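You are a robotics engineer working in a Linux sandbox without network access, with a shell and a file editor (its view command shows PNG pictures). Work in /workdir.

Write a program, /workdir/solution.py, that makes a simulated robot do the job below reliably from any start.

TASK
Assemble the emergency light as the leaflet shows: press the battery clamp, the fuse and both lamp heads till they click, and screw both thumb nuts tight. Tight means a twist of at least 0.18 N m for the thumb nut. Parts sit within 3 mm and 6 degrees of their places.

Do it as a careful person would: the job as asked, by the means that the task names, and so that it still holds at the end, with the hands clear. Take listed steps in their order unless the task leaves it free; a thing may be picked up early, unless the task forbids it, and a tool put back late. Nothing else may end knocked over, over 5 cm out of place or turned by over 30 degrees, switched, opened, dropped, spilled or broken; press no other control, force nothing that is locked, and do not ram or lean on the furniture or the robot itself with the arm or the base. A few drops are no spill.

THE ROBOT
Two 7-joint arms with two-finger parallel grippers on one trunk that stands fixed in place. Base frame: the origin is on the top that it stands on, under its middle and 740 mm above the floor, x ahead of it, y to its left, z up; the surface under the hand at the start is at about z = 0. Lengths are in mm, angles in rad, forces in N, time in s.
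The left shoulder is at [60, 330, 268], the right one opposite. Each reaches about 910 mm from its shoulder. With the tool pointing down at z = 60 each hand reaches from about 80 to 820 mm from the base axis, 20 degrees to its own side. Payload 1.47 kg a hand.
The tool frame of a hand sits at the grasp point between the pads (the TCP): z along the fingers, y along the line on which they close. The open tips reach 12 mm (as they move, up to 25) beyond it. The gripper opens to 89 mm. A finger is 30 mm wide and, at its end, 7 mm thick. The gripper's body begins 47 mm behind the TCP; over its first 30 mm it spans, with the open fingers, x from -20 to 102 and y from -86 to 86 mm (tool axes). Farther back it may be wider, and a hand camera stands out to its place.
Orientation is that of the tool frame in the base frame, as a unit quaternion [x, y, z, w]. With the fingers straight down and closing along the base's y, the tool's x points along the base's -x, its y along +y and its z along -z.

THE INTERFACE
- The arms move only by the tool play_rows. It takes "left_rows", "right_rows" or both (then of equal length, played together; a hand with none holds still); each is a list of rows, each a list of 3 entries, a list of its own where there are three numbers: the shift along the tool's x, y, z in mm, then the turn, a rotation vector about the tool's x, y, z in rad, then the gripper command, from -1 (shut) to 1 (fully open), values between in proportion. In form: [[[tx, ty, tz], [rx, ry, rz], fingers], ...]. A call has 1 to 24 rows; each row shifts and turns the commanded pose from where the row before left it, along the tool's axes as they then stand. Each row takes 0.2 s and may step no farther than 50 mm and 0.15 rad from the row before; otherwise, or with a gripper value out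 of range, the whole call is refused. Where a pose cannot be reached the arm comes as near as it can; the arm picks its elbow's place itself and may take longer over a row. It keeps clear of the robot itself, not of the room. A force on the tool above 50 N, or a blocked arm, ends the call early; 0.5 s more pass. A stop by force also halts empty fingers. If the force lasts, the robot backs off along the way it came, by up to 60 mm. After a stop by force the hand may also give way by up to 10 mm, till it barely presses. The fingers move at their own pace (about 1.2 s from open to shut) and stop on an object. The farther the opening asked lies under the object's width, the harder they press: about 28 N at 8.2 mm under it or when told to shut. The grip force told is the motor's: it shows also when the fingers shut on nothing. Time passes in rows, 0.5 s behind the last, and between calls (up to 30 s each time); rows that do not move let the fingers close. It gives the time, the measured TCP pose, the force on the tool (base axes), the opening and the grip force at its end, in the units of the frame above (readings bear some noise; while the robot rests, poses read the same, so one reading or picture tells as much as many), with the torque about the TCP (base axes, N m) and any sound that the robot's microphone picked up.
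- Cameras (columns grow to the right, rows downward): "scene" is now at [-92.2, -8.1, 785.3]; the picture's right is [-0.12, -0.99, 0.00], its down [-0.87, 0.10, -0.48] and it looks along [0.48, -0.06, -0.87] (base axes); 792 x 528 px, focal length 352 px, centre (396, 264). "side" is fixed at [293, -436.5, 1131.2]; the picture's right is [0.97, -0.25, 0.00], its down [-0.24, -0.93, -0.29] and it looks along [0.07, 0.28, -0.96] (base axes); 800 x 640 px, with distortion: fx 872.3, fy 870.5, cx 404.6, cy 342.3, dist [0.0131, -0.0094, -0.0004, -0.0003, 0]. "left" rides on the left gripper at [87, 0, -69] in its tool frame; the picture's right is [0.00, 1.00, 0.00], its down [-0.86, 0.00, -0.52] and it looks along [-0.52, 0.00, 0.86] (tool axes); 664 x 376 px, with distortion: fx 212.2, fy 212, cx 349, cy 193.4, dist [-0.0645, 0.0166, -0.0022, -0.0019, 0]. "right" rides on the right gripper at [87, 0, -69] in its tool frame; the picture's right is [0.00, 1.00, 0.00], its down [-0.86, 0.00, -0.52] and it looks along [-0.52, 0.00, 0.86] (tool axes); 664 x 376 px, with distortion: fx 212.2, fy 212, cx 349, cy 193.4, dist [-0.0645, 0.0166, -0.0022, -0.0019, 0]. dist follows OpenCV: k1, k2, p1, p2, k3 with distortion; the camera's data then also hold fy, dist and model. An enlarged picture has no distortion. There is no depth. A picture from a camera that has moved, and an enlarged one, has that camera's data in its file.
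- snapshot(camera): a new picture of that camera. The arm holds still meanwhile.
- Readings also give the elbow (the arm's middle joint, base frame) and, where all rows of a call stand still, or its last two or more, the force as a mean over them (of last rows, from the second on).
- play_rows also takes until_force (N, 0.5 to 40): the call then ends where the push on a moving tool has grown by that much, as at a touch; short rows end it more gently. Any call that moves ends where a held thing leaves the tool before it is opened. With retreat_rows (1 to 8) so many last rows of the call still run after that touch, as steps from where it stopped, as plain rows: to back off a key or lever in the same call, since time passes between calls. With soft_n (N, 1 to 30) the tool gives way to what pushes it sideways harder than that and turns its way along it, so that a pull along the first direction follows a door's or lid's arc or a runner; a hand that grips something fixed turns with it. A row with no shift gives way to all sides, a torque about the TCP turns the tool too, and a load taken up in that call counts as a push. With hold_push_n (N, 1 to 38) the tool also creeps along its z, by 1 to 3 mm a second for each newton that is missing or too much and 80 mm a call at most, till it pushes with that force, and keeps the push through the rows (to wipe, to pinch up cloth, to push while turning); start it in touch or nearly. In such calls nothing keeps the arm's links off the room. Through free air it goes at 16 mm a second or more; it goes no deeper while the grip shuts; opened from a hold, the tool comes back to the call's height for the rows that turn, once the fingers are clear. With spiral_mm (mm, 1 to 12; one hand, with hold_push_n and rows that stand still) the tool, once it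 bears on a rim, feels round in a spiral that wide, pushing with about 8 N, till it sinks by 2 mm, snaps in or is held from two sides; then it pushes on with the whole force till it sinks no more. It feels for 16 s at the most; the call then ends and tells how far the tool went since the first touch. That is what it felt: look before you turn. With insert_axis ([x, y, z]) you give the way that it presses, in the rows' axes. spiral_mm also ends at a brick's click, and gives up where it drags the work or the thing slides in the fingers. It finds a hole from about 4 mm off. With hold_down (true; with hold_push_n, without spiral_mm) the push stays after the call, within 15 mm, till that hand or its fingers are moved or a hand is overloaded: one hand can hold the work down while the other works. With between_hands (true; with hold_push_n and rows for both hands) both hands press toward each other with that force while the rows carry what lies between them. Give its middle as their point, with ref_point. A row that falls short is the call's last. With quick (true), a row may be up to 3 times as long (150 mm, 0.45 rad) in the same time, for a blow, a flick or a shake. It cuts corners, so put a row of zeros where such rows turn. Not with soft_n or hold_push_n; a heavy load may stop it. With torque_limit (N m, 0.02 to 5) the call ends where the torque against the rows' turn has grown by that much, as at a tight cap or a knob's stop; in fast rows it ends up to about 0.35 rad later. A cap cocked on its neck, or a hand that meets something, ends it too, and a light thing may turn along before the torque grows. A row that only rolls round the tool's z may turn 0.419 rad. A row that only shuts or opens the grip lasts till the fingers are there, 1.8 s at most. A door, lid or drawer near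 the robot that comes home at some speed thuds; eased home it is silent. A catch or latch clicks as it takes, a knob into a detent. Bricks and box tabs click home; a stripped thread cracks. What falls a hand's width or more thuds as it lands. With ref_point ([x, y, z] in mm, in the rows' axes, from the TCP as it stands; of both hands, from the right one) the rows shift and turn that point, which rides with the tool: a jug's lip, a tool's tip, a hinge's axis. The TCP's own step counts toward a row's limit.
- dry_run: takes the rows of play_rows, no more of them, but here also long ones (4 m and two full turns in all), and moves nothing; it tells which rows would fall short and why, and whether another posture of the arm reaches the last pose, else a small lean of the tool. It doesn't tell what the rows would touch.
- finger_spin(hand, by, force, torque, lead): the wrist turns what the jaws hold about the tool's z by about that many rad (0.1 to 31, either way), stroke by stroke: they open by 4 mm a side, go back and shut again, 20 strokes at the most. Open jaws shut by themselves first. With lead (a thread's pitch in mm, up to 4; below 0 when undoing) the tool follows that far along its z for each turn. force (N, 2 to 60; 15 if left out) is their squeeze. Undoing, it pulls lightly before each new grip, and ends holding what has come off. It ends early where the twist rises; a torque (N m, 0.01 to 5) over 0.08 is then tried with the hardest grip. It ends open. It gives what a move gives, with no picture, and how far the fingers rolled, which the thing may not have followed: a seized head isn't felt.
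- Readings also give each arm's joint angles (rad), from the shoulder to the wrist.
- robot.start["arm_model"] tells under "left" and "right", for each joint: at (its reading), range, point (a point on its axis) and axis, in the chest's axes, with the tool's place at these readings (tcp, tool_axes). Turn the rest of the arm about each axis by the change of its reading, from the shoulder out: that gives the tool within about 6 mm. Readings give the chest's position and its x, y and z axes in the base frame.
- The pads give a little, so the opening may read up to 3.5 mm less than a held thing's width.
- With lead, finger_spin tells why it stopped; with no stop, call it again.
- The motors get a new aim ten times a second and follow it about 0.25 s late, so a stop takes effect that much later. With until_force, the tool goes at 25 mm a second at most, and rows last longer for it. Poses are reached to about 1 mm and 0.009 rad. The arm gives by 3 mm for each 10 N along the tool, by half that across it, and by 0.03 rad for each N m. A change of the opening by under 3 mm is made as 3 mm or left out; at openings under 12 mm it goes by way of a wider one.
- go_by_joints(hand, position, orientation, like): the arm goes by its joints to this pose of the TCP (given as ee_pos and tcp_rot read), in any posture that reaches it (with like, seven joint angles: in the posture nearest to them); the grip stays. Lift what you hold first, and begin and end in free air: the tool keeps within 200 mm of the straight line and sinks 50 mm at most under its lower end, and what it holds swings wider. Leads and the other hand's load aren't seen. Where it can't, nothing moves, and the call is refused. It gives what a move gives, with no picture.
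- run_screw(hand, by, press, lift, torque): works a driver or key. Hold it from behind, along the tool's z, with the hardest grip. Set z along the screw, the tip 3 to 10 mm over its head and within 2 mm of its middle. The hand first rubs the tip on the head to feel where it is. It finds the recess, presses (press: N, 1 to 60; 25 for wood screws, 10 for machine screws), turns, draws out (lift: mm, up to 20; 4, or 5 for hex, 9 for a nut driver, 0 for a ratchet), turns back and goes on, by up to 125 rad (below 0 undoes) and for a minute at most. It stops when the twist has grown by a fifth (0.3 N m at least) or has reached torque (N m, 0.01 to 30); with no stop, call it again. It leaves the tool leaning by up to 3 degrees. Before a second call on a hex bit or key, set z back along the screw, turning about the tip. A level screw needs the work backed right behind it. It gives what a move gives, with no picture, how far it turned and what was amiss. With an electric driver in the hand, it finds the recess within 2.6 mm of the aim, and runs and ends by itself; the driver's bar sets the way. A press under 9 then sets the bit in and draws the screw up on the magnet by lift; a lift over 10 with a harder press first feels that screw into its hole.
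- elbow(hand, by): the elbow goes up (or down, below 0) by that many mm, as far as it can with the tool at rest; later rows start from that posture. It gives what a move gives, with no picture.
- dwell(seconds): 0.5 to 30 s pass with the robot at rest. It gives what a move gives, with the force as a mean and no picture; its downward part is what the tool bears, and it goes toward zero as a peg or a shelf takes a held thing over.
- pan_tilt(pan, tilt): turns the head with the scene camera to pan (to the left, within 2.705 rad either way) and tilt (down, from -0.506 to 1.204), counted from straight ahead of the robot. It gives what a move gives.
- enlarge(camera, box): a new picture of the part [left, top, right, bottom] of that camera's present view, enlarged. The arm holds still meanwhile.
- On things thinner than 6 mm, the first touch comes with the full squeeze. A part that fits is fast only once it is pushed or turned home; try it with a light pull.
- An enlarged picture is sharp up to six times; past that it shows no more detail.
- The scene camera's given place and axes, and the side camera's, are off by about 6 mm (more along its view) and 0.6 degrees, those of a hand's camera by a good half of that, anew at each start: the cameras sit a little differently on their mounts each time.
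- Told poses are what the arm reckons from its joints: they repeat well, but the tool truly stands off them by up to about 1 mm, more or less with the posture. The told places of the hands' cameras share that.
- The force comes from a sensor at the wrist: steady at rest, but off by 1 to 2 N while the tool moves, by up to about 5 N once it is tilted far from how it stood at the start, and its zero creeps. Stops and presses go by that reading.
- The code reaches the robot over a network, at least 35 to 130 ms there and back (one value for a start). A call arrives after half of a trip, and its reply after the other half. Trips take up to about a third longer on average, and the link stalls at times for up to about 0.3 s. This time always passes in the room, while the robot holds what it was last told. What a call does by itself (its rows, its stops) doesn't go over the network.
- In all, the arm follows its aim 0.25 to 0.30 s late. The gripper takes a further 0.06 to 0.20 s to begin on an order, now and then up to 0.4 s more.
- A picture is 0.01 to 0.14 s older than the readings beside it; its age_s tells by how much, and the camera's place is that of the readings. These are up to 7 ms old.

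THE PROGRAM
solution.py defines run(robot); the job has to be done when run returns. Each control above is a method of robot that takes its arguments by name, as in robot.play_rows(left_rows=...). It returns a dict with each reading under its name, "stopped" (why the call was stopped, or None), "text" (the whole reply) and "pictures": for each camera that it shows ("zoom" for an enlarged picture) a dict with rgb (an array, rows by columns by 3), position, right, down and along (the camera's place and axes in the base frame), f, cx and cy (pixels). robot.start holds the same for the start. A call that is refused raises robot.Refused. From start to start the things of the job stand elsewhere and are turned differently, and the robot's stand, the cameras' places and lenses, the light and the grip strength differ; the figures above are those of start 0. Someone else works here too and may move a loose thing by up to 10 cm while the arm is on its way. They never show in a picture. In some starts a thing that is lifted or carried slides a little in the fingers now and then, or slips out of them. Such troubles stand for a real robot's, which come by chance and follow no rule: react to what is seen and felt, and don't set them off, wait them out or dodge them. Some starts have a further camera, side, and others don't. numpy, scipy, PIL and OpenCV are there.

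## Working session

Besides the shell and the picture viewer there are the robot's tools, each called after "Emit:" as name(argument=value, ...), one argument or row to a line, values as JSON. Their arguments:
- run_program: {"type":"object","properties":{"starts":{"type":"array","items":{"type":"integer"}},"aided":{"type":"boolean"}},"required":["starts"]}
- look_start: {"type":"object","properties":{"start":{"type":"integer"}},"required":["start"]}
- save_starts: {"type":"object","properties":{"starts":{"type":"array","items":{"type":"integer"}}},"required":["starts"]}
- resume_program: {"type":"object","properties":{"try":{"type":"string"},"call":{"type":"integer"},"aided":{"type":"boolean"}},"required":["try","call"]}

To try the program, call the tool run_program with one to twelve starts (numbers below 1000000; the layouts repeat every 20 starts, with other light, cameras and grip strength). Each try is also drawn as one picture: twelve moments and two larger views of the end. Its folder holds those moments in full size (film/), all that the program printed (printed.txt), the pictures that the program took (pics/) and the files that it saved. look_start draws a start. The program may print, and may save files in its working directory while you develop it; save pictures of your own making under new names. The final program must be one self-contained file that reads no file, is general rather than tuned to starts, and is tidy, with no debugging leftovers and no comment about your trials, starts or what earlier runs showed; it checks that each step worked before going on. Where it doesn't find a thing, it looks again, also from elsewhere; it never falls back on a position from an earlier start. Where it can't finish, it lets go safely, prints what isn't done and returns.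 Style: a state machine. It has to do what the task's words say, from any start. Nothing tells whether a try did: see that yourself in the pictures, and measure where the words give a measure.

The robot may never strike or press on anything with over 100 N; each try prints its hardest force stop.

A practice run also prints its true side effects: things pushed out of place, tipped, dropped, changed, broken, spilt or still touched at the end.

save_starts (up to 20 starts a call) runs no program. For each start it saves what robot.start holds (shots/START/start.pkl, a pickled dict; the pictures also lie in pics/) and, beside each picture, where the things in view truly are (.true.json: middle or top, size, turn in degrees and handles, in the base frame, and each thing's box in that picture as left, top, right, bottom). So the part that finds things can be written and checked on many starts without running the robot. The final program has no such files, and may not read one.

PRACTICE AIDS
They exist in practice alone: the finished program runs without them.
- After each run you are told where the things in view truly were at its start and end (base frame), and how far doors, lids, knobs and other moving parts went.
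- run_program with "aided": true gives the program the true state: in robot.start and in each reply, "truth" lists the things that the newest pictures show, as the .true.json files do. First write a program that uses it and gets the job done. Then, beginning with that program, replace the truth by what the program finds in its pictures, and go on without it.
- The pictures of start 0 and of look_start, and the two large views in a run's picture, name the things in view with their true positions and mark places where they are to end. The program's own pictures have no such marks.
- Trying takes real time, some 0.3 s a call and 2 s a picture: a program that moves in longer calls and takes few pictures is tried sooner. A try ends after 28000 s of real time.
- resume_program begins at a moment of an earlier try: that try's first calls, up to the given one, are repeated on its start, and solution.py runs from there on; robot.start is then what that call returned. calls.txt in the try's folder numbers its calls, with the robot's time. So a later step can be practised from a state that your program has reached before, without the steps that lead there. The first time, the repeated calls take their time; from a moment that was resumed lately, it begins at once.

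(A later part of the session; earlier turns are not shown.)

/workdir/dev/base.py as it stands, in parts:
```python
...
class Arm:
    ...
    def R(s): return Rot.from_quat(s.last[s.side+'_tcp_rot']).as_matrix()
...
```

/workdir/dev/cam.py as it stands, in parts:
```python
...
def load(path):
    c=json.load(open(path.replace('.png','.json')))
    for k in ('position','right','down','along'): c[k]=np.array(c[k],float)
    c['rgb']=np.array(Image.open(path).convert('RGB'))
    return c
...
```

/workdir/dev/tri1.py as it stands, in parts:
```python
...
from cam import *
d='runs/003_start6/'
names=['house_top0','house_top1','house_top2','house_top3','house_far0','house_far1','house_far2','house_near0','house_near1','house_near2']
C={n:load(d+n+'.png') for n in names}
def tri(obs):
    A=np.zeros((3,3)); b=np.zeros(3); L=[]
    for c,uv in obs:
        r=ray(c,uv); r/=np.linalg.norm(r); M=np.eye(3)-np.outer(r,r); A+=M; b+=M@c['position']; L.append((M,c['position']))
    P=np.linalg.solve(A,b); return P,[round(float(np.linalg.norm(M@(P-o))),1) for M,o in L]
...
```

View /workdir/tmp/a.png

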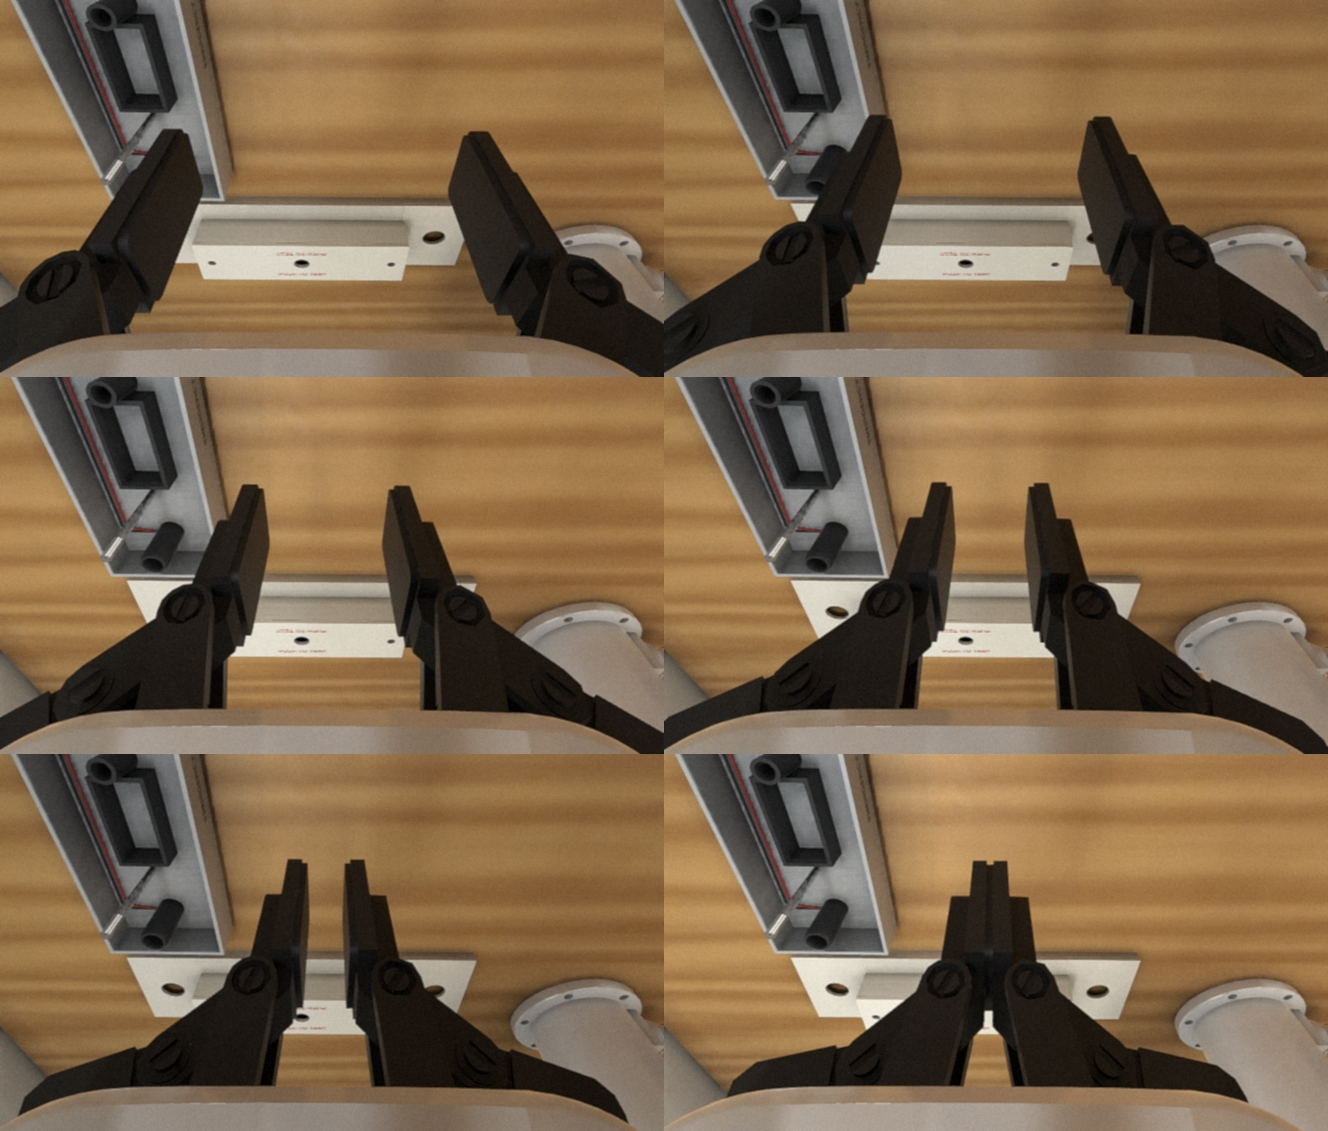

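```bash
cd /workdir; mkdir -p src; cat > src/p10_geom.py <<'EOF'
# ---------------------------------------------------------------- geometry

def pose(p=(0, 0, 0), R=None):
    T = np.eye(4)
    T[:3, 3] = p
    if R is not None:
        T[:3, :3] = R
    return T


def rot(v):
    return cv2.Rodrigues(np.asarray(v, float))[0]


def rotvec(R):
    return Rotation.from_matrix(R[:3, :3]).as_rotvec()


def flat(x, y, z, yaw=0.0):
    """Pose of something upright."""
    return pose((x, y, z), rot((0, 0, yaw)))


def twist(v):
    """Pose from a shift (first three numbers) and a rotation vector."""
    return pose(v[:3], rot(v[3:6]))


def inv(T):
    return pose(-T[:3, :3].T @ T[:3, 3], T[:3, :3].T)


def apply(T, P):
    return np.asarray(P, float) @ T[:3, :3].T + T[:3, 3]


def yaw_of(T):
    return math.atan2(T[1, 0], T[0, 0])


def tilt_of(T):
    return math.acos(min(1.0, max(-1.0, T[2, 2])))


def wrap(a, period=2 * math.pi):
    return (a + period / 2) % period - period / 2


def unit(v):
    return v / np.maximum(np.linalg.norm(v, axis=-1, keepdims=True), 1e-9)


class Shape:
    """Edge samples of a rigid thing, and the solids that can hide edges."""

    def __init__(self, spacing=2.0):
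        self.spacing = spacing
        self.rows, self.boxes, self.drums = [], [], []
        self._table = None

    def _add(self, points, tangents, radius=0.0, side=0.0, n1=(0, 0, 0), n2=(0, 0, 0), weight=1.0):
        row = np.zeros((len(points), 15))
        row[:, :3], row[:, 3:6] = points, tangents
        row[:, 6], row[:, 7], row[:, 8:11], row[:, 11:14], row[:, 14] = radius, side, n1, n2, weight
        self.rows.append(row)
        self._table = None

    def _steps(self, length, least=3):
        n = max(least, int(round(length / self.spacing)))
        return (np.arange(n) + 0.5) / n

    def line(self, a, b, **kw):
        a, b = np.array(a, float), np.array(b, float)
        t = self._steps(np.linalg.norm(b - a))[:, None]
        self._add(a + (b - a) * t, unit(b - a), **kw)

    def rect(self, x, y, z, sx, sy, **kw):
        c = [(x - sx / 2, y - sy / 2, z), (x + sx / 2, y - sy / 2, z),
             (x + sx / 2, y + sy / 2, z), (x - sx / 2, y + sy / 2, z)]
        for i in range(4):
            self.line(c[i], c[(i + 1) % 4], **kw)

    def ring(self, x, y, z, r, **kw):
        a = 2 * math.pi * self._steps(2 * math.pi * r, 12)
        zero = np.zeros_like(a)
        self._add(np.stack([x + r * np.cos(a), y + r * np.sin(a), z + zero], 1),
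                  np.stack([-np.sin(a), np.cos(a), zero], 1), **kw)

    def solid(self, x, y, z0, z1, sx, sy):
        self.boxes.append(((x - sx / 2, y - sy / 2, z0), (x + sx / 2, y + sy / 2, z1)))

    def box(self, x, y, z0, z1, sx, sy, fillet=0.0, foot=True, weight=1.0):
        self.solid(x, y, z0, z1, sx, sy)
        middle = np.array([x, y, (z0 + z1) / 2])
        half = np.array([sx, sy, z1 - z0]) / 2 - fillet
        axes = np.eye(3)
        for k in range(3):
            i, j = (k + 1) % 3, (k + 2) % 3
            for si, sj in itertools.product((-1, 1), repeat=2):
                n1, n2 = si * axes[i], sj * axes[j]
                if foot or n1[2] + n2[2] >= 0:
                    c = middle + n1 * half[i] + n2 * half[j]
                    self.line(c - axes[k] * half[k], c + axes[k] * half[k],
                              radius=fillet, n1=n1, n2=n2, weight=weight)

    def drum(self, x, y, z0, z1, r0, r1=None, outline=True, weight=1.0):
        """A cylinder or cone along z, with its two outline edges."""
        r1 = r0 if r1 is None else r1
        self.drums.append((x, y, z0, z1, min(r0, r1)))
        if outline:
            t = self._steps(z1 - z0)
            centres = np.stack([x + 0 * t, y + 0 * t, z0 + (z1 - z0) * t], 1)
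            for side in (-1, 1):
                self._add(centres, (0, 0, 1), radius=r0 + (r1 - r0) * t, side=side,
                          n1=((r1 - r0) / (z1 - z0), 0, 0), weight=weight)

    def edges(self, eye):
        """Points, tangents and weights of the edges as seen from eye (in the thing's frame)."""
        if self._table is None:
            self._table = np.concatenate(self.rows)
        e = self._table
        P, T, r, side, weight = e[:, :3].copy(), e[:, 3:6].copy(), e[:, 6], e[:, 7], e[:, 14].copy()
        to_eye = eye - P
        along = np.sum(to_eye * T, 1)
        across = to_eye - along[:, None] * T
        dist = np.maximum(np.linalg.norm(across, axis=1), 1e-6)
        toward = across / dist[:, None]
        sideways = np.cross(T, toward)
        k = np.flatnonzero(side != 0)
        if len(k):
            slope = e[k, 8]
            c = (r[k] + slope * along[k]) / dist[k]
            weight[k[np.abs(c) > 0.95]] = 0
            c = np.clip(c, -0.95, 0.95)
            m = toward[k] * c[:, None] + sideways[k] * (side[k] * np.sqrt(1 - c * c))[:, None]
            P[k] += m * r[k, None]
            T[k] = unit(T[k] + m * slope[:, None])
        k = np.flatnonzero((side == 0) & np.any(e[:, 11:14] != 0, axis=1))
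        if len(k):
            n1, n2 = e[k, 8:11], e[k, 11:14]
            f1, f2 = np.sum(n1 * toward[k], 1), np.sum(n2 * toward[k], 1)
            out = unit(n1 + n2)
            m = sideways[k] * np.sign(np.sum(sideways[k] * out, 1))[:, None]
            crease = (f1 > 0) & (f2 > 0)
            m[crease] = out[crease]
            P[k] += m * r[k, None]
            weight[k[crease]] *= np.where(np.minimum(f1, f2)[crease] > 0.15, 0.4, 0.0)
            weight[k[(f1 <= 0) & (f2 <= 0)]] = 0
        return P, T, weight

    def hides(self, P, eye, grow):
        """Which points lie behind a solid, the solids being grown by so many mm."""
        d = eye - P
        d = np.where(np.abs(d) < 1e-9, 1e-9, d)
        hidden = np.zeros(len(P), bool)
        for lo, hi in self.boxes:
            a, b = (np.array(lo) - grow - P) / d, (np.array(hi) + grow - P) / d
            enter, leave = np.minimum(a, b).max(1), np.maximum(a, b).min(1)
            hidden |= np.maximum(enter, 0) < np.minimum(leave, 1)
        for x, y, z0, z1, r in self.drums:
            o = P[:, :2] - (x, y)
            A, B = np.sum(d[:, :2] ** 2, 1), np.sum(o * d[:, :2], 1)
            disc = B * B - A * (np.sum(o * o, 1) - (r + grow) ** 2)
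            root = np.sqrt(np.maximum(disc, 0))
            a, b = (z0 - grow - P[:, 2]) / d[:, 2], (z1 + grow - P[:, 2]) / d[:, 2]
            enter = np.maximum((-B - root) / A, np.minimum(a, b))
            leave = np.minimum((-B + root) / A, np.maximum(a, b))
            hidden |= (disc > 0) & (np.maximum(enter, 0) < np.minimum(leave, 1))
        return hidden


EOF
cat > src/p20_view.py <<'EOF'
# ---------------------------------------------------------------- pictures

class View:
    """One picture, the pose of its camera and the things known to stand in the way."""

    def __init__(self, picture, correction=None, blockers=()):
        self.rgb = np.asarray(picture["rgb"])
        self.h, self.w = self.rgb.shape[:2]
        axes = np.array([picture["right"], picture["down"], picture["along"]], float).T
        self.told = pose(picture["position"], Rotation.from_matrix(axes).as_matrix())
        self.T = self.told if correction is None else self.told @ correction
        self.f = np.array([picture["f"], picture.get("fy", picture["f"])], float)
        self.c = np.array([picture["cx"], picture["cy"]], float) - 0.5
        self.dist = picture.get("dist")
        self.blockers = list(blockers)
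        self._smooth, self._fields = {}, {}

    @property
    def eye(self):
        return self.T[:3, 3]

    def pixels(self, Q):
        """Pixels of points given in the camera's frame."""
        z = np.maximum(Q[..., 2], 1.0)
        x, y = Q[..., 0] / z, Q[..., 1] / z
        if self.dist is not None:
            k1, k2, p1, p2, k3 = self.dist
            r2 = np.minimum(x * x + y * y, 5.0)
            s = 1 + r2 * (k1 + r2 * (k2 + r2 * k3))
            x, y = (x * s + 2 * p1 * x * y + p2 * (r2 + 2 * x * x),
                    y * s + p1 * (r2 + 2 * y * y) + 2 * p2 * x * y)
        return np.stack([x, y], -1) * self.f + self.c

    def project(self, P):
        return self.pixels(apply(inv(self.T), P))

    def inside(self, uv, margin=2):
        return ((uv[..., 0] > margin) & (uv[..., 0] < self.w - 1 - margin)
                & (uv[..., 1] > margin) & (uv[..., 1] < self.h - 1 - margin))

    def scale(self, P):
        """Pixels per mm at a point."""
        return self.f[0] / max(20.0, float((np.asarray(P) - self.eye) @ self.T[:3, 2]))

    def smooth(self, sigma):
        if sigma not in self._smooth:
            self._smooth[sigma] = cv2.GaussianBlur(self.rgb.astype(np.float32), (0, 0), sigma)
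        return self._smooth[sigma]

    def field(self, sigma):
        if sigma not in self._fields:
            self._fields[sigma] = edge_field(self.smooth(sigma), sigma)
        return self._fields[sigma]

    def blocked(self, P, grow=1.0):
        hidden = np.zeros(len(P), bool)
        for shape, T in self.blockers:
            back = inv(T)
            hidden |= shape.hides(apply(back, P), apply(back, self.eye), grow)
        return hidden

    def edges(self, shape, T):
        """The edges of a shape at pose T that show: points (its frame), pixels, normals, weights."""
        eye = apply(inv(T), self.eye)
        P, tangent, weight = shape.edges(eye)
        world = apply(T, P)
        uv = self.project(world)
        step = self.project(apply(T, P + 0.2 * tangent)) - uv
        normal = unit(step)[:, ::-1] * (1, -1)
        keep = (weight > 0) & self.inside(uv, 4) & ((world - self.eye) @ self.T[:3, 2] > 15)
        keep &= np.linalg.norm(step, axis=1) > 0.05 * self.scale(T[:3, 3])
        k = np.flatnonzero(keep)
        k = k[~shape.hides(P[k], eye, -0.35)]
        k = k[~self.blocked(world[k])]
        return SimpleNamespace(index=k, P=P[k], uv=uv[k], normal=normal[k], weight=weight[k])

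    def find_edges(self, uv, normal, reach):
        """Offset along each normal to the likeliest edge within reach pixels, and its strength."""
        if len(uv) == 0:
            return np.zeros(0), np.zeros(0)
        step = max(0.5, reach / 12)
        n = int(math.ceil(reach / step)) + 2
        s = np.arange(-n, n + 1) * step
        image = self.smooth(1.0 if reach < 10 else 1.5)
        tangent = normal[:, ::-1] * (1, -1)
        profile = 0
        for t in (-3.0, -1.5, 0.0, 1.5, 3.0):
            at = ((uv + t * tangent)[:, None] + s[None, :, None] * normal[:, None]).astype(np.float32)
            profile = profile + cv2.remap(image, at[..., 0], at[..., 1], cv2.INTER_LINEAR,
                                          borderMode=cv2.BORDER_REPLICATE) / 5
        level = 40 + (profile[:, 2:] + profile[:, :-2]).mean(2) / 2
        g = np.linalg.norm(profile[:, 2:] - profile[:, :-2], axis=2) / (2 * step) * np.sqrt(120 / level)
        left, middle, right, s = g[:, :-2], g[:, 1:-1], g[:, 2:], s[2:-2]
        merit = np.where((middle >= left) & (middle > right), np.sqrt(middle), 0) * np.exp(-(s / reach) ** 2)
        best, rows = merit.argmax(1), np.arange(len(uv))
        a, b, c = left[rows, best], middle[rows, best], right[rows, best]
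        shift = np.clip((c - a) / np.maximum(2 * (2 * b - a - c), 1e-6), -0.5, 0.5)
        return s[best] + shift * step, np.where(merit[rows, best] > 0, b, 0.0)


def edge_field(image, sigma):
    """Direction of the colour edge at each pixel, as a doubled angle; length 1 at a clear edge."""
    gx = cv2.Sobel(image, cv2.CV_32F, 1, 0, scale=1 / 8)
    gy = cv2.Sobel(image, cv2.CV_32F, 0, 1, scale=1 / 8)
    xx, xy, yy = (gx * gx).sum(2), (gx * gy).sum(2), (gy * gy).sum(2)
    floor = ((5 + 0.06 * image.mean(2)) / (sigma + 0.7)) ** 2
    return np.dstack([xx - yy, 2 * xy]) / (xx + yy + floor)[..., None]


def doubled(normal):
    return np.stack([normal[..., 0] ** 2 - normal[..., 1] ** 2, 2 * normal[..., 0] * normal[..., 1]], -1)


def agreement(view, shape, T, moves, sigma, most=260):
    """How well the picture's edges agree with the shape at each pose T @ move (1 at best)."""
    e = view.edges(shape, T)
    if len(e.P) < 8:
        return np.zeros(len(moves))
    k = np.unique(np.linspace(0, len(e.P) - 1, most).astype(int))
    P, want, weight = e.P[k], doubled(e.normal[k]), e.weight[k]
    field, scores = view.field(sigma), []
    for part in np.array_split(inv(view.T) @ T @ moves, 1 + len(moves) // 1500):
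        Q = np.einsum("mij,nj->mni", part[:, :3, :3], P) + part[:, None, :3, 3]
        uv = view.pixels(Q).astype(np.float32)
        got = cv2.remap(field, uv[..., 0], uv[..., 1], cv2.INTER_LINEAR)
        scores.append(np.sum(got * want, -1) @ weight / weight.sum())
    return np.concatenate(scores)


def grid(spans, steps):
    """All small moves (shift, rotation vector) on a grid of the given half widths."""
    axes = [np.linspace(-s, s, 2 * int(math.ceil(s / d)) + 1) if s > 0 else np.zeros(1)
            for s, d in zip(spans, steps)]
    v = np.stack(np.meshgrid(*axes, indexing="ij"), -1).reshape(-1, 6)
    moves = np.tile(np.eye(4), (len(v), 1, 1))
    moves[:, :3, 3], moves[:, :3, :3] = v[:, :3], Rotation.from_rotvec(v[:, 3:]).as_matrix()
    return moves


EOF
cat > src/p00_head.py <<'EOF'
import itertools
import math
from types import SimpleNamespace

import cv2
import numpy as np
from scipy.optimize import least_squares
from scipy.spatial.transform import Rotation


EOF
cat > dev/lib.py <<'EOF'
import glob,os,json,pickle
from PIL import Image
_root=os.path.dirname(os.path.dirname(os.path.abspath(__file__)))
for _f in sorted(glob.glob(_root+'/src/p*.py')):
    exec(compile(open(_f).read(),_f,'exec'))
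def loadpic(path):
    c=json.load(open(path.replace('.png','.json')))
    c['rgb']=np.array(Image.open(path).convert('RGB')); return c
def sheet(ims,cols,path):
    h=max(i.shape[0] for i in ims); w=max(i.shape[1] for i in ims)
    rows=(len(ims)+cols-1)//cols
    W=np.zeros((rows*h,cols*w,3),np.uint8)
    for k,i in enumerate(ims): W[(k//cols)*h:(k//cols)*h+i.shape[0],(k%cols)*w:(k%cols)*w+i.shape[1]]=i
    Image.fromarray(W).save(path)
def overlay(v,items,reach=4,gamma=0.75):
    im=(255*(v.rgb/255.)**gamma).astype(np.uint8).copy()
    for sh,T in items:
        e=v.edges(sh,T); d,s=v.find_edges(e.uv,e.normal,reach)
        for u,dd,ss in zip(e.uv,d,s):
            col=(0,255,0) if (abs(dd)<1.5 and ss>2.5) else (255,0,255)
            cv2.circle(im,(int(u[0]*16),int(u[1]*16)),14,col,-1,cv2.LINE_AA,4)
    return im
EOF
cat > dev/geo_house.py <<'EOF'
import sys; sys.path.insert(0,'dev')
from lib import *
D=dict(wall_z=26,L=310,W=90,wall_t=3,floor=3,sock_x=129,sock_z=35,sock_ro=11,sock_ri=8,stud_x=83,stud_z=71,stud_r=3,stud_top=2.3,
 bay_x=-39,bay_z=19,bay_l=65,bay_w=33,bay_li=59,bay_wi=27,tube_z=25,tube_ro=8,tube_ri=5,pin1=20,pin2=63,pin_y=-19.5,pin_z=7,pin_r=5,tip_z=14,tip_r=1.1,rail_x=42,rail_y=20,rail_z=7,rail_l=48,rail_w=6)
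def build(d):
    d=SimpleNamespace(**d); s=Shape(3.0)
    s._steps=lambda length,least=3,it=iter(COUNTS) if COUNTS else None: steps(length,least,it)
    s.rect(0,0,d.wall_z,d.L,d.W); s.rect(0,0,d.wall_z,d.L-2*d.wall_t,d.W-2*d.wall_t)
    for k in (-1,1):
        s.solid(0,k*(d.W-d.wall_t)/2,0,d.wall_z,d.L,d.wall_t); s.solid(k*(d.L-d.wall_t)/2,0,0,d.wall_z,d.wall_t,d.W)
        s.drum(k*d.sock_x,0,d.floor,d.sock_z,d.sock_ro); s.ring(k*d.sock_x,0,d.sock_z,d.sock_ri); s.ring(k*d.sock_x,0,d.sock_z,d.sock_ro,weight=0.5); s.ring(k*d.sock_x,0,d.floor,d.sock_ro,weight=.5)
        s.drum(k*d.stud_x,0,45,d.stud_z-1,d.stud_r); s.drum(k*d.stud_x,0,d.floor,45,d.stud_r,outline=False); s.ring(k*d.stud_x,0,d.stud_z,d.stud_top)
        s.solid(d.bay_x,k*(d.bay_w-3)/2,0,d.bay_z,d.bay_l,3); s.solid(d.bay_x+k*(d.bay_l-3)/2,0,0,d.bay_z,3,d.bay_w)
    s.rect(d.bay_x,0,d.bay_z,d.bay_l,d.bay_w); s.rect(d.bay_x,0,d.bay_z,d.bay_li,d.bay_wi); s.rect(d.bay_x,0,d.floor,d.bay_l,d.bay_w,weight=.5)
    s.drum(0,0,d.floor,d.tube_z,d.tube_ro); s.ring(0,0,d.tube_z,d.tube_ro); s.ring(0,0,d.tube_z,d.tube_ri)
    for x in (d.pin1,d.pin2):
        s.ring(x,d.pin_y,d.pin_z,d.pin_r); s.ring(x,d.pin_y,d.tip_z,d.tip_r)
    s.rect(d.rail_x,d.rail_y,d.rail_z,d.rail_l,d.rail_w)
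    return s
REC=[]; COUNTS=None
def steps(length,least,it):
    n=next(it) if it else max(least,int(round(length/3.0)))
    if not it: REC.append(n)
    return (np.arange(n)+0.5)/n
build(D); COUNTS=list(REC)
sets=[('runs/004_start0/',[f'cal{i}' for i in range(11)]+[f'calt{i}' for i in range(8)],(453,46,-90)),
      ('runs/003_start6/',['house_top0','house_top1','house_top2','house_top3','house_far0','house_far1','house_far2','house_near0','house_near1','house_near2'],(505,79,-94))]
V=[]
for si,(d,names,(x,y,a)) in enumerate(sets):
    for n in names:
        v=View(loadpic(d+n+'.png')); v.set=si; v.name=n; V.append(v)
H0=[flat(x,y,0,np.radians(a)) for _,_,(x,y,a) in sets]
def local(v,sh,T):
    for span,step,sig in (((8,8,0,0,0,0),1.0,3),((1.5,1.5,6,0,0,.012),.5,2)):
        m=grid(span,(step,step,1,1,1,.004)); T=T@m[agreement(v,sh,T,m,sig).argmax()]
    return T
sh=build(D)
for v in V: v.init=local(v,sh,H0[v.set])
keys=[k for k in D if k not in ('L',)]
nv=len(V); x=np.zeros(12+12+6*nv+len(keys))
def unpack(x):
    d=dict(D); d.update({k:D[k]+x[24+6*nv+i] for i,k in enumerate(keys)})
    for i,v in enumerate(V): v.T=v.told@twist(x[6*v.set:6*v.set+6])@twist(x[24+6*i:30+6*i])
    return d,[H0[s]@twist(x[12+6*s:18+6*s]) for s in range(2)]
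sig=np.r_[[5,5,5,.02,.02,.02]*2,[3,3,.3,.002,.002,.02]*2,([.15]*3+[.0005]*3)*nv,[3]*len(keys)]
for it,reach in enumerate((8,8,6,5,4,3,3)):
    d,H=unpack(x); sh=build(d); obs=[]
    for v in V:
        e=v.edges(sh,v.init if it==0 else H[v.set]); o,s=v.find_edges(e.uv,e.normal,reach); k=s>3
        obs.append((e.index[k],e.uv[k]+o[k,None]*e.normal[k],e.normal[k],e.weight[k]))
    def res(x,only=None):
        d,H=unpack(x); sh=build(d); out=[]
        for v,(idx,uv,n,w) in zip(V,obs):
            P=sh.edges(apply(inv(H[v.set]),v.eye))[0][idx]
            out.append(np.sum((v.project(apply(H[v.set],P))-uv)*n,1)*np.sqrt(w))
        return np.concatenate(out)
    r=res(x); J=np.zeros((len(r),len(x))); own=np.concatenate([[i]*len(o[0]) for i,o in enumerate(obs)])
    for j in list(range(24))+list(range(24+6*nv,len(x))):
        dx=np.zeros(len(x)); dx[j]=sig[j]*1e-3; J[:,j]=(res(x+dx)-r)/dx[j]
    for j in range(6):
        dx=np.zeros(len(x)); dx[24+j:24+6*nv:6]=sig[24+j]*1e-2; col=(res(x+dx)-r)/(sig[24+j]*1e-2); J[np.arange(len(r)),24+6*own+j]=col
    st=np.zeros(len(x))
    for k in range(12):
        rr=r+J@st; c=max(1.0,20*0.6**k) if it==0 else 1.0
        w=1/(1+(rr/c)**2)/4
        st=-np.linalg.solve(J.T@(J*w[:,None])+np.diag(1/sig**2),J.T@(w*r)+x/sig**2)
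    x=x+st; r=res(x); print(it,len(r),np.median(abs(r)).round(3),(abs(r)<1.5).mean().round(3))
d,H=unpack(x); np.set_printoptions(suppress=True,linewidth=150)
print({k:round(float(v),2) for k,v in d.items()}); print(x[:24].reshape(4,6).round(4)); print((x[24:24+6*nv].reshape(-1,6)*[1,1,1,1000,1000,1000]).std(0).round(2))
sh=build(d); sheet([overlay(V[i],[(sh,H[V[i].set])]) for i in (0,7,19,21,24,26)],2,'tmp/a.png')
EOF
time python3 dev/geo_house.py
```

```text
0 13872 0.237 0.902
1 14019 0.216 0.927
2 13993 0.225 0.946
3 13986 0.224 0.958
4 13971 0.222 0.964
5 13914 0.219 0.973
6 13907 0.217 0.974
{'wall_z': 28.33, 'L': 310.0, 'W': 90.21, 'wall_t': 2.95, 'floor': 4.52, 'sock_x': 127.87, 'sock_z': 38.41, 'sock_ro': 9.76, 'sock_ri': 7.34, 'stud_x': 81.96, 'stud_z': 72.51, 'stud_r': 2.9, 'stud_top': 1.97, 'bay_x': -39.96, 'bay_z': 20.38, 'bay_l': 65.74, 'bay_w': 33.75, 'bay_li': 60.17, 'bay_wi': 28.19, 'tube_z': 28.38, 'tube_ro': 7.93, 'tube_ri': 5.52, 'pin1': 20.02, 'pin2': 62.02, 'pin_y': -18.99, 'pin_z': 10.3, 'pin_r': 4.77, 'tip_z': 18.42, 'tip_r': 0.78, 'rail_x': 40.98, 'rail_y': 18.92, 'rail_z': 10.21, 'rail_l': 47.78, 'rail_w': 6.05}
[[ 0.6572  0.8108  0.8894  0.0008  0.0026 -0.01  ]
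 [-3.6335  2.0864 -1.1889 -0.0022  0.0048 -0.0012]
 [ 0.8836  0.7477  0.2396 -0.0016  0.0002 -0.0023]
 [ 0.8725 -0.9257  0.005  -0.0024 -0.0007 -0.0085]]
[0.13 0.08 0.1  0.2  0.3  0.22]
real	0m18.730s
user	0m20.870s
sys	0m1.004s
```

View /workdir/tmp/a.png

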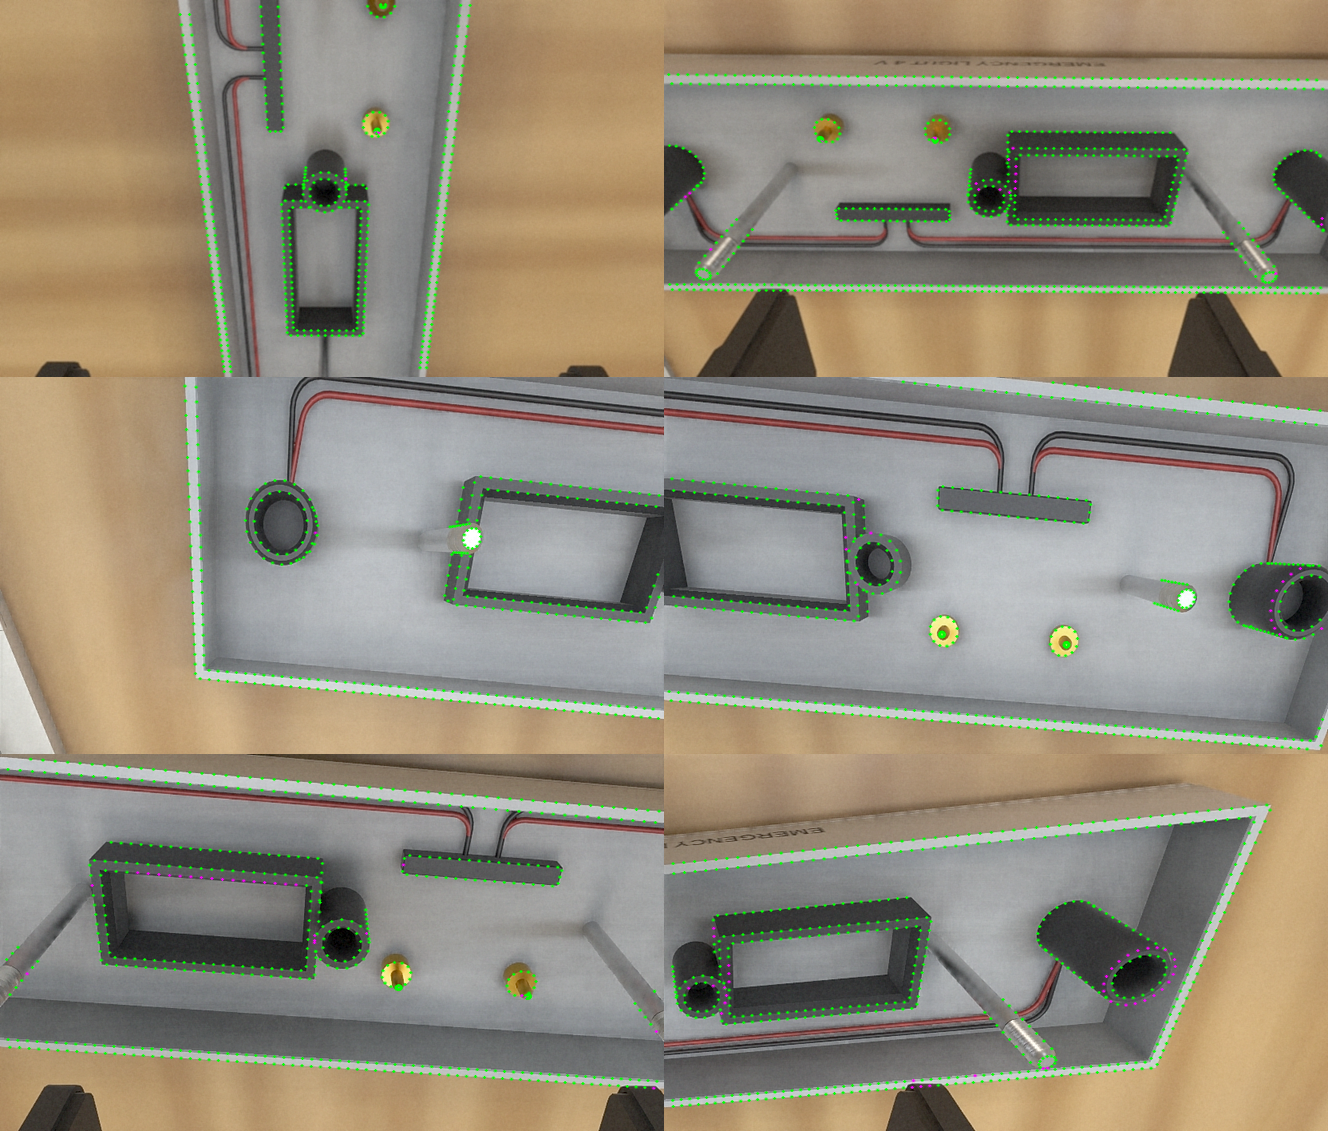

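```bash
cd /workdir; cat > dev/adjust.py <<'EOF'
from lib import *
np.set_printoptions(suppress=True,linewidth=170)
class Fixed(Shape):
    """shape whose sample counts are frozen by a first build"""
    def __init__(s,spacing,counts):
        Shape.__init__(s,spacing); s.counts=counts; s.i=0
    def _steps(s,length,least=3):
        if s.i==len(s.counts): s.counts.append(max(least,int(round(length/s.spacing))))
        n=s.counts[s.i]; s.i+=1
        return (np.arange(n)+0.5)/n
def adjust(objs,views,nset,reaches=(10,10,8,6,5,4,3,3),corr0=None,corr_sig=(5,5,5,.02,.02,.02),dsig=3):
    """objs: dict name->(builder,dims,fixed,T0,sig6,spacing); views have .set and .objs"""
    names=list(objs); nv=len(views); counts={n:[] for n in names}
    def mk(n,d):
        s=Fixed(objs[n][5],counts[n]); objs[n][0](s,SimpleNamespace(**d)); return s
    keys=[(n,k) for n in names for k in objs[n][1] if k not in objs[n][2]]
    o1=6*nset; o2=o1+6*len(names); o3=o2+len(keys); x=np.zeros(o3+6*nv)
    C0=corr0 or [np.eye(4)]*nset
    sig=np.r_[list(corr_sig)*nset,np.concatenate([objs[n][4] for n in names]),[dsig]*len(keys),([.15]*3+[.0004]*3)*nv]
    def unpack(x):
        d={n:dict(objs[n][1]) for n in names}
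        for i,(n,k) in enumerate(keys): d[n][k]+=x[o2+i]
        for i,v in enumerate(views): v.T=v.told@C0[v.set]@twist(x[6*v.set:6*v.set+6])@twist(x[o3+6*i:o3+6*i+6])
        return d,{n:objs[n][3]@twist(x[o1+6*i:o1+6*i+6]) for i,n in enumerate(names)},{n:mk(n,d[n]) for n in names}
    for it,reach in enumerate(reaches):
        d,H,S=unpack(x); obs=[]
        for i,v in enumerate(views):
            for n in v.objs:
                T=H[n]; v.blockers=[(S[m],H[m]) for m in names if m!=n and getattr(v,'block',True)]
                if it==0:
                    for span,step,sg in (((7,7,0,0,0,0),.7,3),((1,1,3,0,0,.012),.35,2)):
                        m=grid(span,(step,step,1,1,1,.006)); T=T@m[agreement(v,S[n],T,m,sg).argmax()]
                e=v.edges(S[n],T); o,s=v.find_edges(e.uv,e.normal,reach); k=s>2
                obs.append((i,n,e.index[k],e.uv[k]+o[k,None]*e.normal[k],e.normal[k],e.weight[k]))
        def res(x):
            d,H,S=unpack(x); out=[]
            for i,n,idx,uv,nn,w in obs:
                v=views[i]; P=S[n].edges(apply(inv(H[n]),v.eye))[0][idx]
                out.append(np.sum((v.project(apply(H[n],P))-uv)*nn,1)*np.sqrt(w))
            return np.concatenate(out)
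        r=res(x); J=np.zeros((len(r),len(x))); own=np.concatenate([[o[0]]*len(o[2]) for o in obs]).astype(int)
        for j in range(o3):
            dx=np.zeros(len(x)); dx[j]=sig[j]*1e-3; J[:,j]=(res(x+dx)-r)/dx[j]
        for j in range(6):
            dx=np.zeros(len(x)); dx[o3+j::6]=sig[o3+j]*1e-2; J[np.arange(len(r)),o3+6*own+j]=(res(x+dx)-r)/(sig[o3+j]*1e-2)
        st=np.zeros(len(x))
        for k in range(14):
            rr=r+J@st; c=max(1.0,(30 if it==0 else 4)*0.6**k)
            w=1/(1+(rr/c)**2)/4/c
            st=-np.linalg.solve(J.T@(J*w[:,None])+np.diag(1/sig**2),J.T@(w*r)+x/sig**2)
        x=x+st; r=res(x)
    print('n',len(r),'med',np.median(abs(r)).round(3),'in',(abs(r)<1.5).mean().round(3))
    d,H,S=unpack(x)
    print('corr',x[:o1].reshape(-1,6).round(4))
    for n in names: print(n,H[n][:3,3].round(2),rotvec(H[n]).round(4),{k:round(float(v),2) for k,v in d[n].items()})
    return d,H,S,[C0[i]@twist(x[6*i:6*i+6]) for i in range(nset)]
EOF
cat > dev/geo_parts.py <<'EOF'
import sys; sys.path.insert(0,'dev')
from adjust import *
import cam
dd='runs/003_start6/'
def battery(s,d):
    s.box(0,0,0,d.h,d.l,d.w,d.f)
    for k in (-1,1): s.rect(k*d.tx,0,d.tz,d.tl,d.tw)
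def clamp(s,d):
    s.box(0,0,d.h-d.top,d.h,d.l,d.w,d.f,foot=False)
    for k in (-1,1): s.box(0,k*(d.w-d.t)/2,0,d.h-d.top,d.l,d.t,d.f)
def board(s,d):
    s.box(0,0,0,d.t,d.l,d.w,foot=False)
    s.box(d.cx,d.cy,d.t,d.ch,d.cl,d.cw,d.f,foot=False)
    s.box(d.hx,d.hy,d.t,d.hh,d.hl,d.hw); s.rect(d.hx,d.hy,d.hh,d.il,d.iw)
    for k in (-1,1): s.ring(k*d.px,d.py,d.t,d.pr)
    s.box(d.cx,d.cy,d.y0,d.y1,d.yl,d.yw,1.0,weight=.3)
def fuse(s,d):
    s.box(0,0,d.z0,d.h,d.l,d.w,d.f)
def plunger(s,d):
    s.drum(0,0,d.z0,d.z1,d.r); s.ring(0,0,d.h,d.rt); s.ring(0,0,d.z1,d.r); s.drum(0,0,d.z1,d.h,d.r,d.rt,outline=False)
def lamp(s,d):
    s.ring(0,0,d.z1,d.r); s.ring(0,0,d.z2,d.ri); s.ring(0,0,d.z3,d.ry); s.drum(0,0,d.z0,d.z1,d.r)
def nut(s,d):
    s.ring(0,0,d.h,d.ri); s.ring(0,0,d.h,d.rt,weight=.3); s.drum(0,0,0,d.z1,d.r); s.ring(0,0,d.z1,d.r,weight=.3); s.ring(0,0,0,d.r,weight=.3)
F=lambda x,y: flat(x,y,4,-np.pi/2)
sg=[1,1,.15,.001,.001,.01]
objs=dict(
 battery=(battery,dict(l=56,w=24,h=43,f=.8,tx=20,tz=43.7,tl=8,tw=6),(),F(385,-255),sg,1.5),
 clamp=(clamp,dict(l=16,w=33,h=32,f=.7,t=4,top=4),(),F(385,-332),sg,1.5),
 board=(board,dict(t=2,l=56,w=50,cx=0,cy=12,ch=28,cl=26,cw=20,f=.7,hx=0,hy=-17,hh=12,hl=22,hw=10,il=17,iw=6,px=21,py=-19,pr=2.6,y0=8,y1=23,yl=14,yw=23),(),F(385,-165),sg,1.5),
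 fuse=(fuse,dict(z0=7,h=20.5,l=19,w=5,f=.5),(),F(310,-300),sg,1.0),
 plunger=(plunger,dict(z0=14,z1=45,h=49,r=6,rt=4),('z0',),F(463,-325),sg,1.5),
 lamp=(lamp,dict(z0=44,z1=55,z2=56,z3=55,r=26,ri=22.5,ry=7),('z0',),F(463,-160),sg,2.0),
 nut=(nut,dict(h=14,z1=13,r=12.8,rt=11.8,ri=3.2),(),F(310,-155),sg,1.5))
V=[]
for n in objs:
    for f in sorted(glob.glob(dd+n+'_*.png')):
        b=os.path.basename(f)[:-4]
        if b in ('plunger_v2','plunger_v3','nut_v0','lamp_v1','plunger_v1'): continue
        v=View(loadpic(f)); v.set=0; v.objs=[n]; v.name=b; V.append(v)
d,H,S,C=adjust(objs,V,1)
pickle.dump(C,open('tmp/c3r.pkl','wb'))
sheet([overlay(v,[(S[n],H[n]) for n in v.objs])[:,130:534] for v in V if v.name.split('_')[0] in ('board','lamp','fuse','plunger','nut','clamp') and v.name not in ('fuse_v2','clamp_v2','nut_v2')],5,'tmp/a.png')
def cover(s,d):
    s.box(0,0,0,d.z,d.l,d.w); s.box(0,0,d.z,d.h,d.hl,d.hw,d.f)
    s.ring(0,0,d.h,d.r0)
    for k in (-1,1): s.ring(k*d.x1,0,d.h,d.r1); s.ring(k*d.x2,0,d.z,d.r2)
objs=dict(cover=(cover,dict(z=9,l=317,w=97,h=35,hl=192,hw=62,f=.3,r0=7.5,x1=82,r1=4,x2=128,r2=12.5),(),flat(385,342,0,np.radians(9)),[1,1,1,.002,.002,.01],3.))
V=[]
for f in sorted(glob.glob(dd+'cover_*.png')):
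    v=View(loadpic(f)); v.set=0; v.objs=['cover']; V.append(v)
d,H,S,C=adjust(objs,V,1,corr0=[twist(np.array([-3.6335,2.0864,-1.1889,-0.0022,0.0048,-0.0012]))],corr_sig=[.1]*3+[.0003]*3,reaches=(16,14,12,8,6,4,3,3))
sheet([overlay(v,[(S[n],H[n]) for n in v.objs]) for v in V[:4]],2,'tmp/b.png')
EOF
time python3 dev/geo_parts.py
```

```text
n 4509 med 0.248 in 0.985
corr [[ 1.2242 -1.8232  5.9335 -0.0047  0.0028  0.0029]]
battery [ 385.08 -254.89    3.95] [ 0.0004  0.0004 -1.5705] {'l': 55.66, 'w': 23.55, 'h': 43.75, 'f': 0.88, 'tx': 20.01, 'tz': 44.68, 'tl': 8.23, 'tw': 6.2}
clamp [ 385.09 -331.98    3.95] [-0.0006 -0.     -1.5704] {'l': 16.04, 'w': 33.05, 'h': 31.26, 'f': 0.56, 't': 3.86, 'top': 2.33}
board [ 385.02 -165.04    4.  ] [-0.0001  0.0005 -1.5706] {'t': 1.99, 'l': 55.82, 'w': 49.74, 'cx': 0.05, 'cy': 12.11, 'ch': 27.61, 'cl': 25.2, 'cw': 17.32, 'f': -0.54, 'hx': 0.06, 'hy': -15.9, 'hh': 12.12, 'hl': 22.59, 'hw': 10.02, 'il': 18.64, 'iw': 6.08, 'px': 20.99, 'py': -18.89, 'pr': 2.5, 'y0': 6.74, 'y1': 23.15, 'yl': 13.35, 'yw': 20.99}
fuse [ 309.86 -300.09    4.  ] [-0.0001  0.0001 -1.5727] {'z0': 6.82, 'h': 20.42, 'l': 18.75, 'w': 5.12, 'f': 0.25}
plunger [ 463.59 -324.63    4.  ] [-0.0002  0.0003 -1.5708] {'z0': 14.0, 'z1': 46.09, 'h': 48.89, 'r': 5.95, 'rt': 4.23}
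lamp [ 463.39 -160.07    4.01] [-0.0005  0.0001 -1.5708] {'z0': 44.0, 'z1': 56.15, 'z2': 57.08, 'z3': 58.28, 'r': 26.1, 'ri': 22.46, 'ry': 6.77}
nut [ 310.05 -155.12    4.09] [ 0.0001  0.     -1.5708] {'h': 14.21, 'z1': 14.19, 'r': 11.7, 'rt': 11.74, 'ri': 3.15}
n 1466 med 0.153 in 0.982
corr [[-0.0047  0.002  -0.0248  0.0001 -0.0001  0.0001]]
cover [385.43 340.92  -2.31] [-0.0003 -0.0011  0.1561] {'z': 8.82, 'l': 317.8, 'w': 97.61, 'h': 34.82, 'hl': 190.31, 'hw': 55.9, 'f': 0.13, 'r0': 7.06, 'x1': 82.18, 'r1': 3.49, 'x2': 128.19, 'r2': 11.08}
real	0m25.075s
user	0m27.309s
sys	0m0.847s
```

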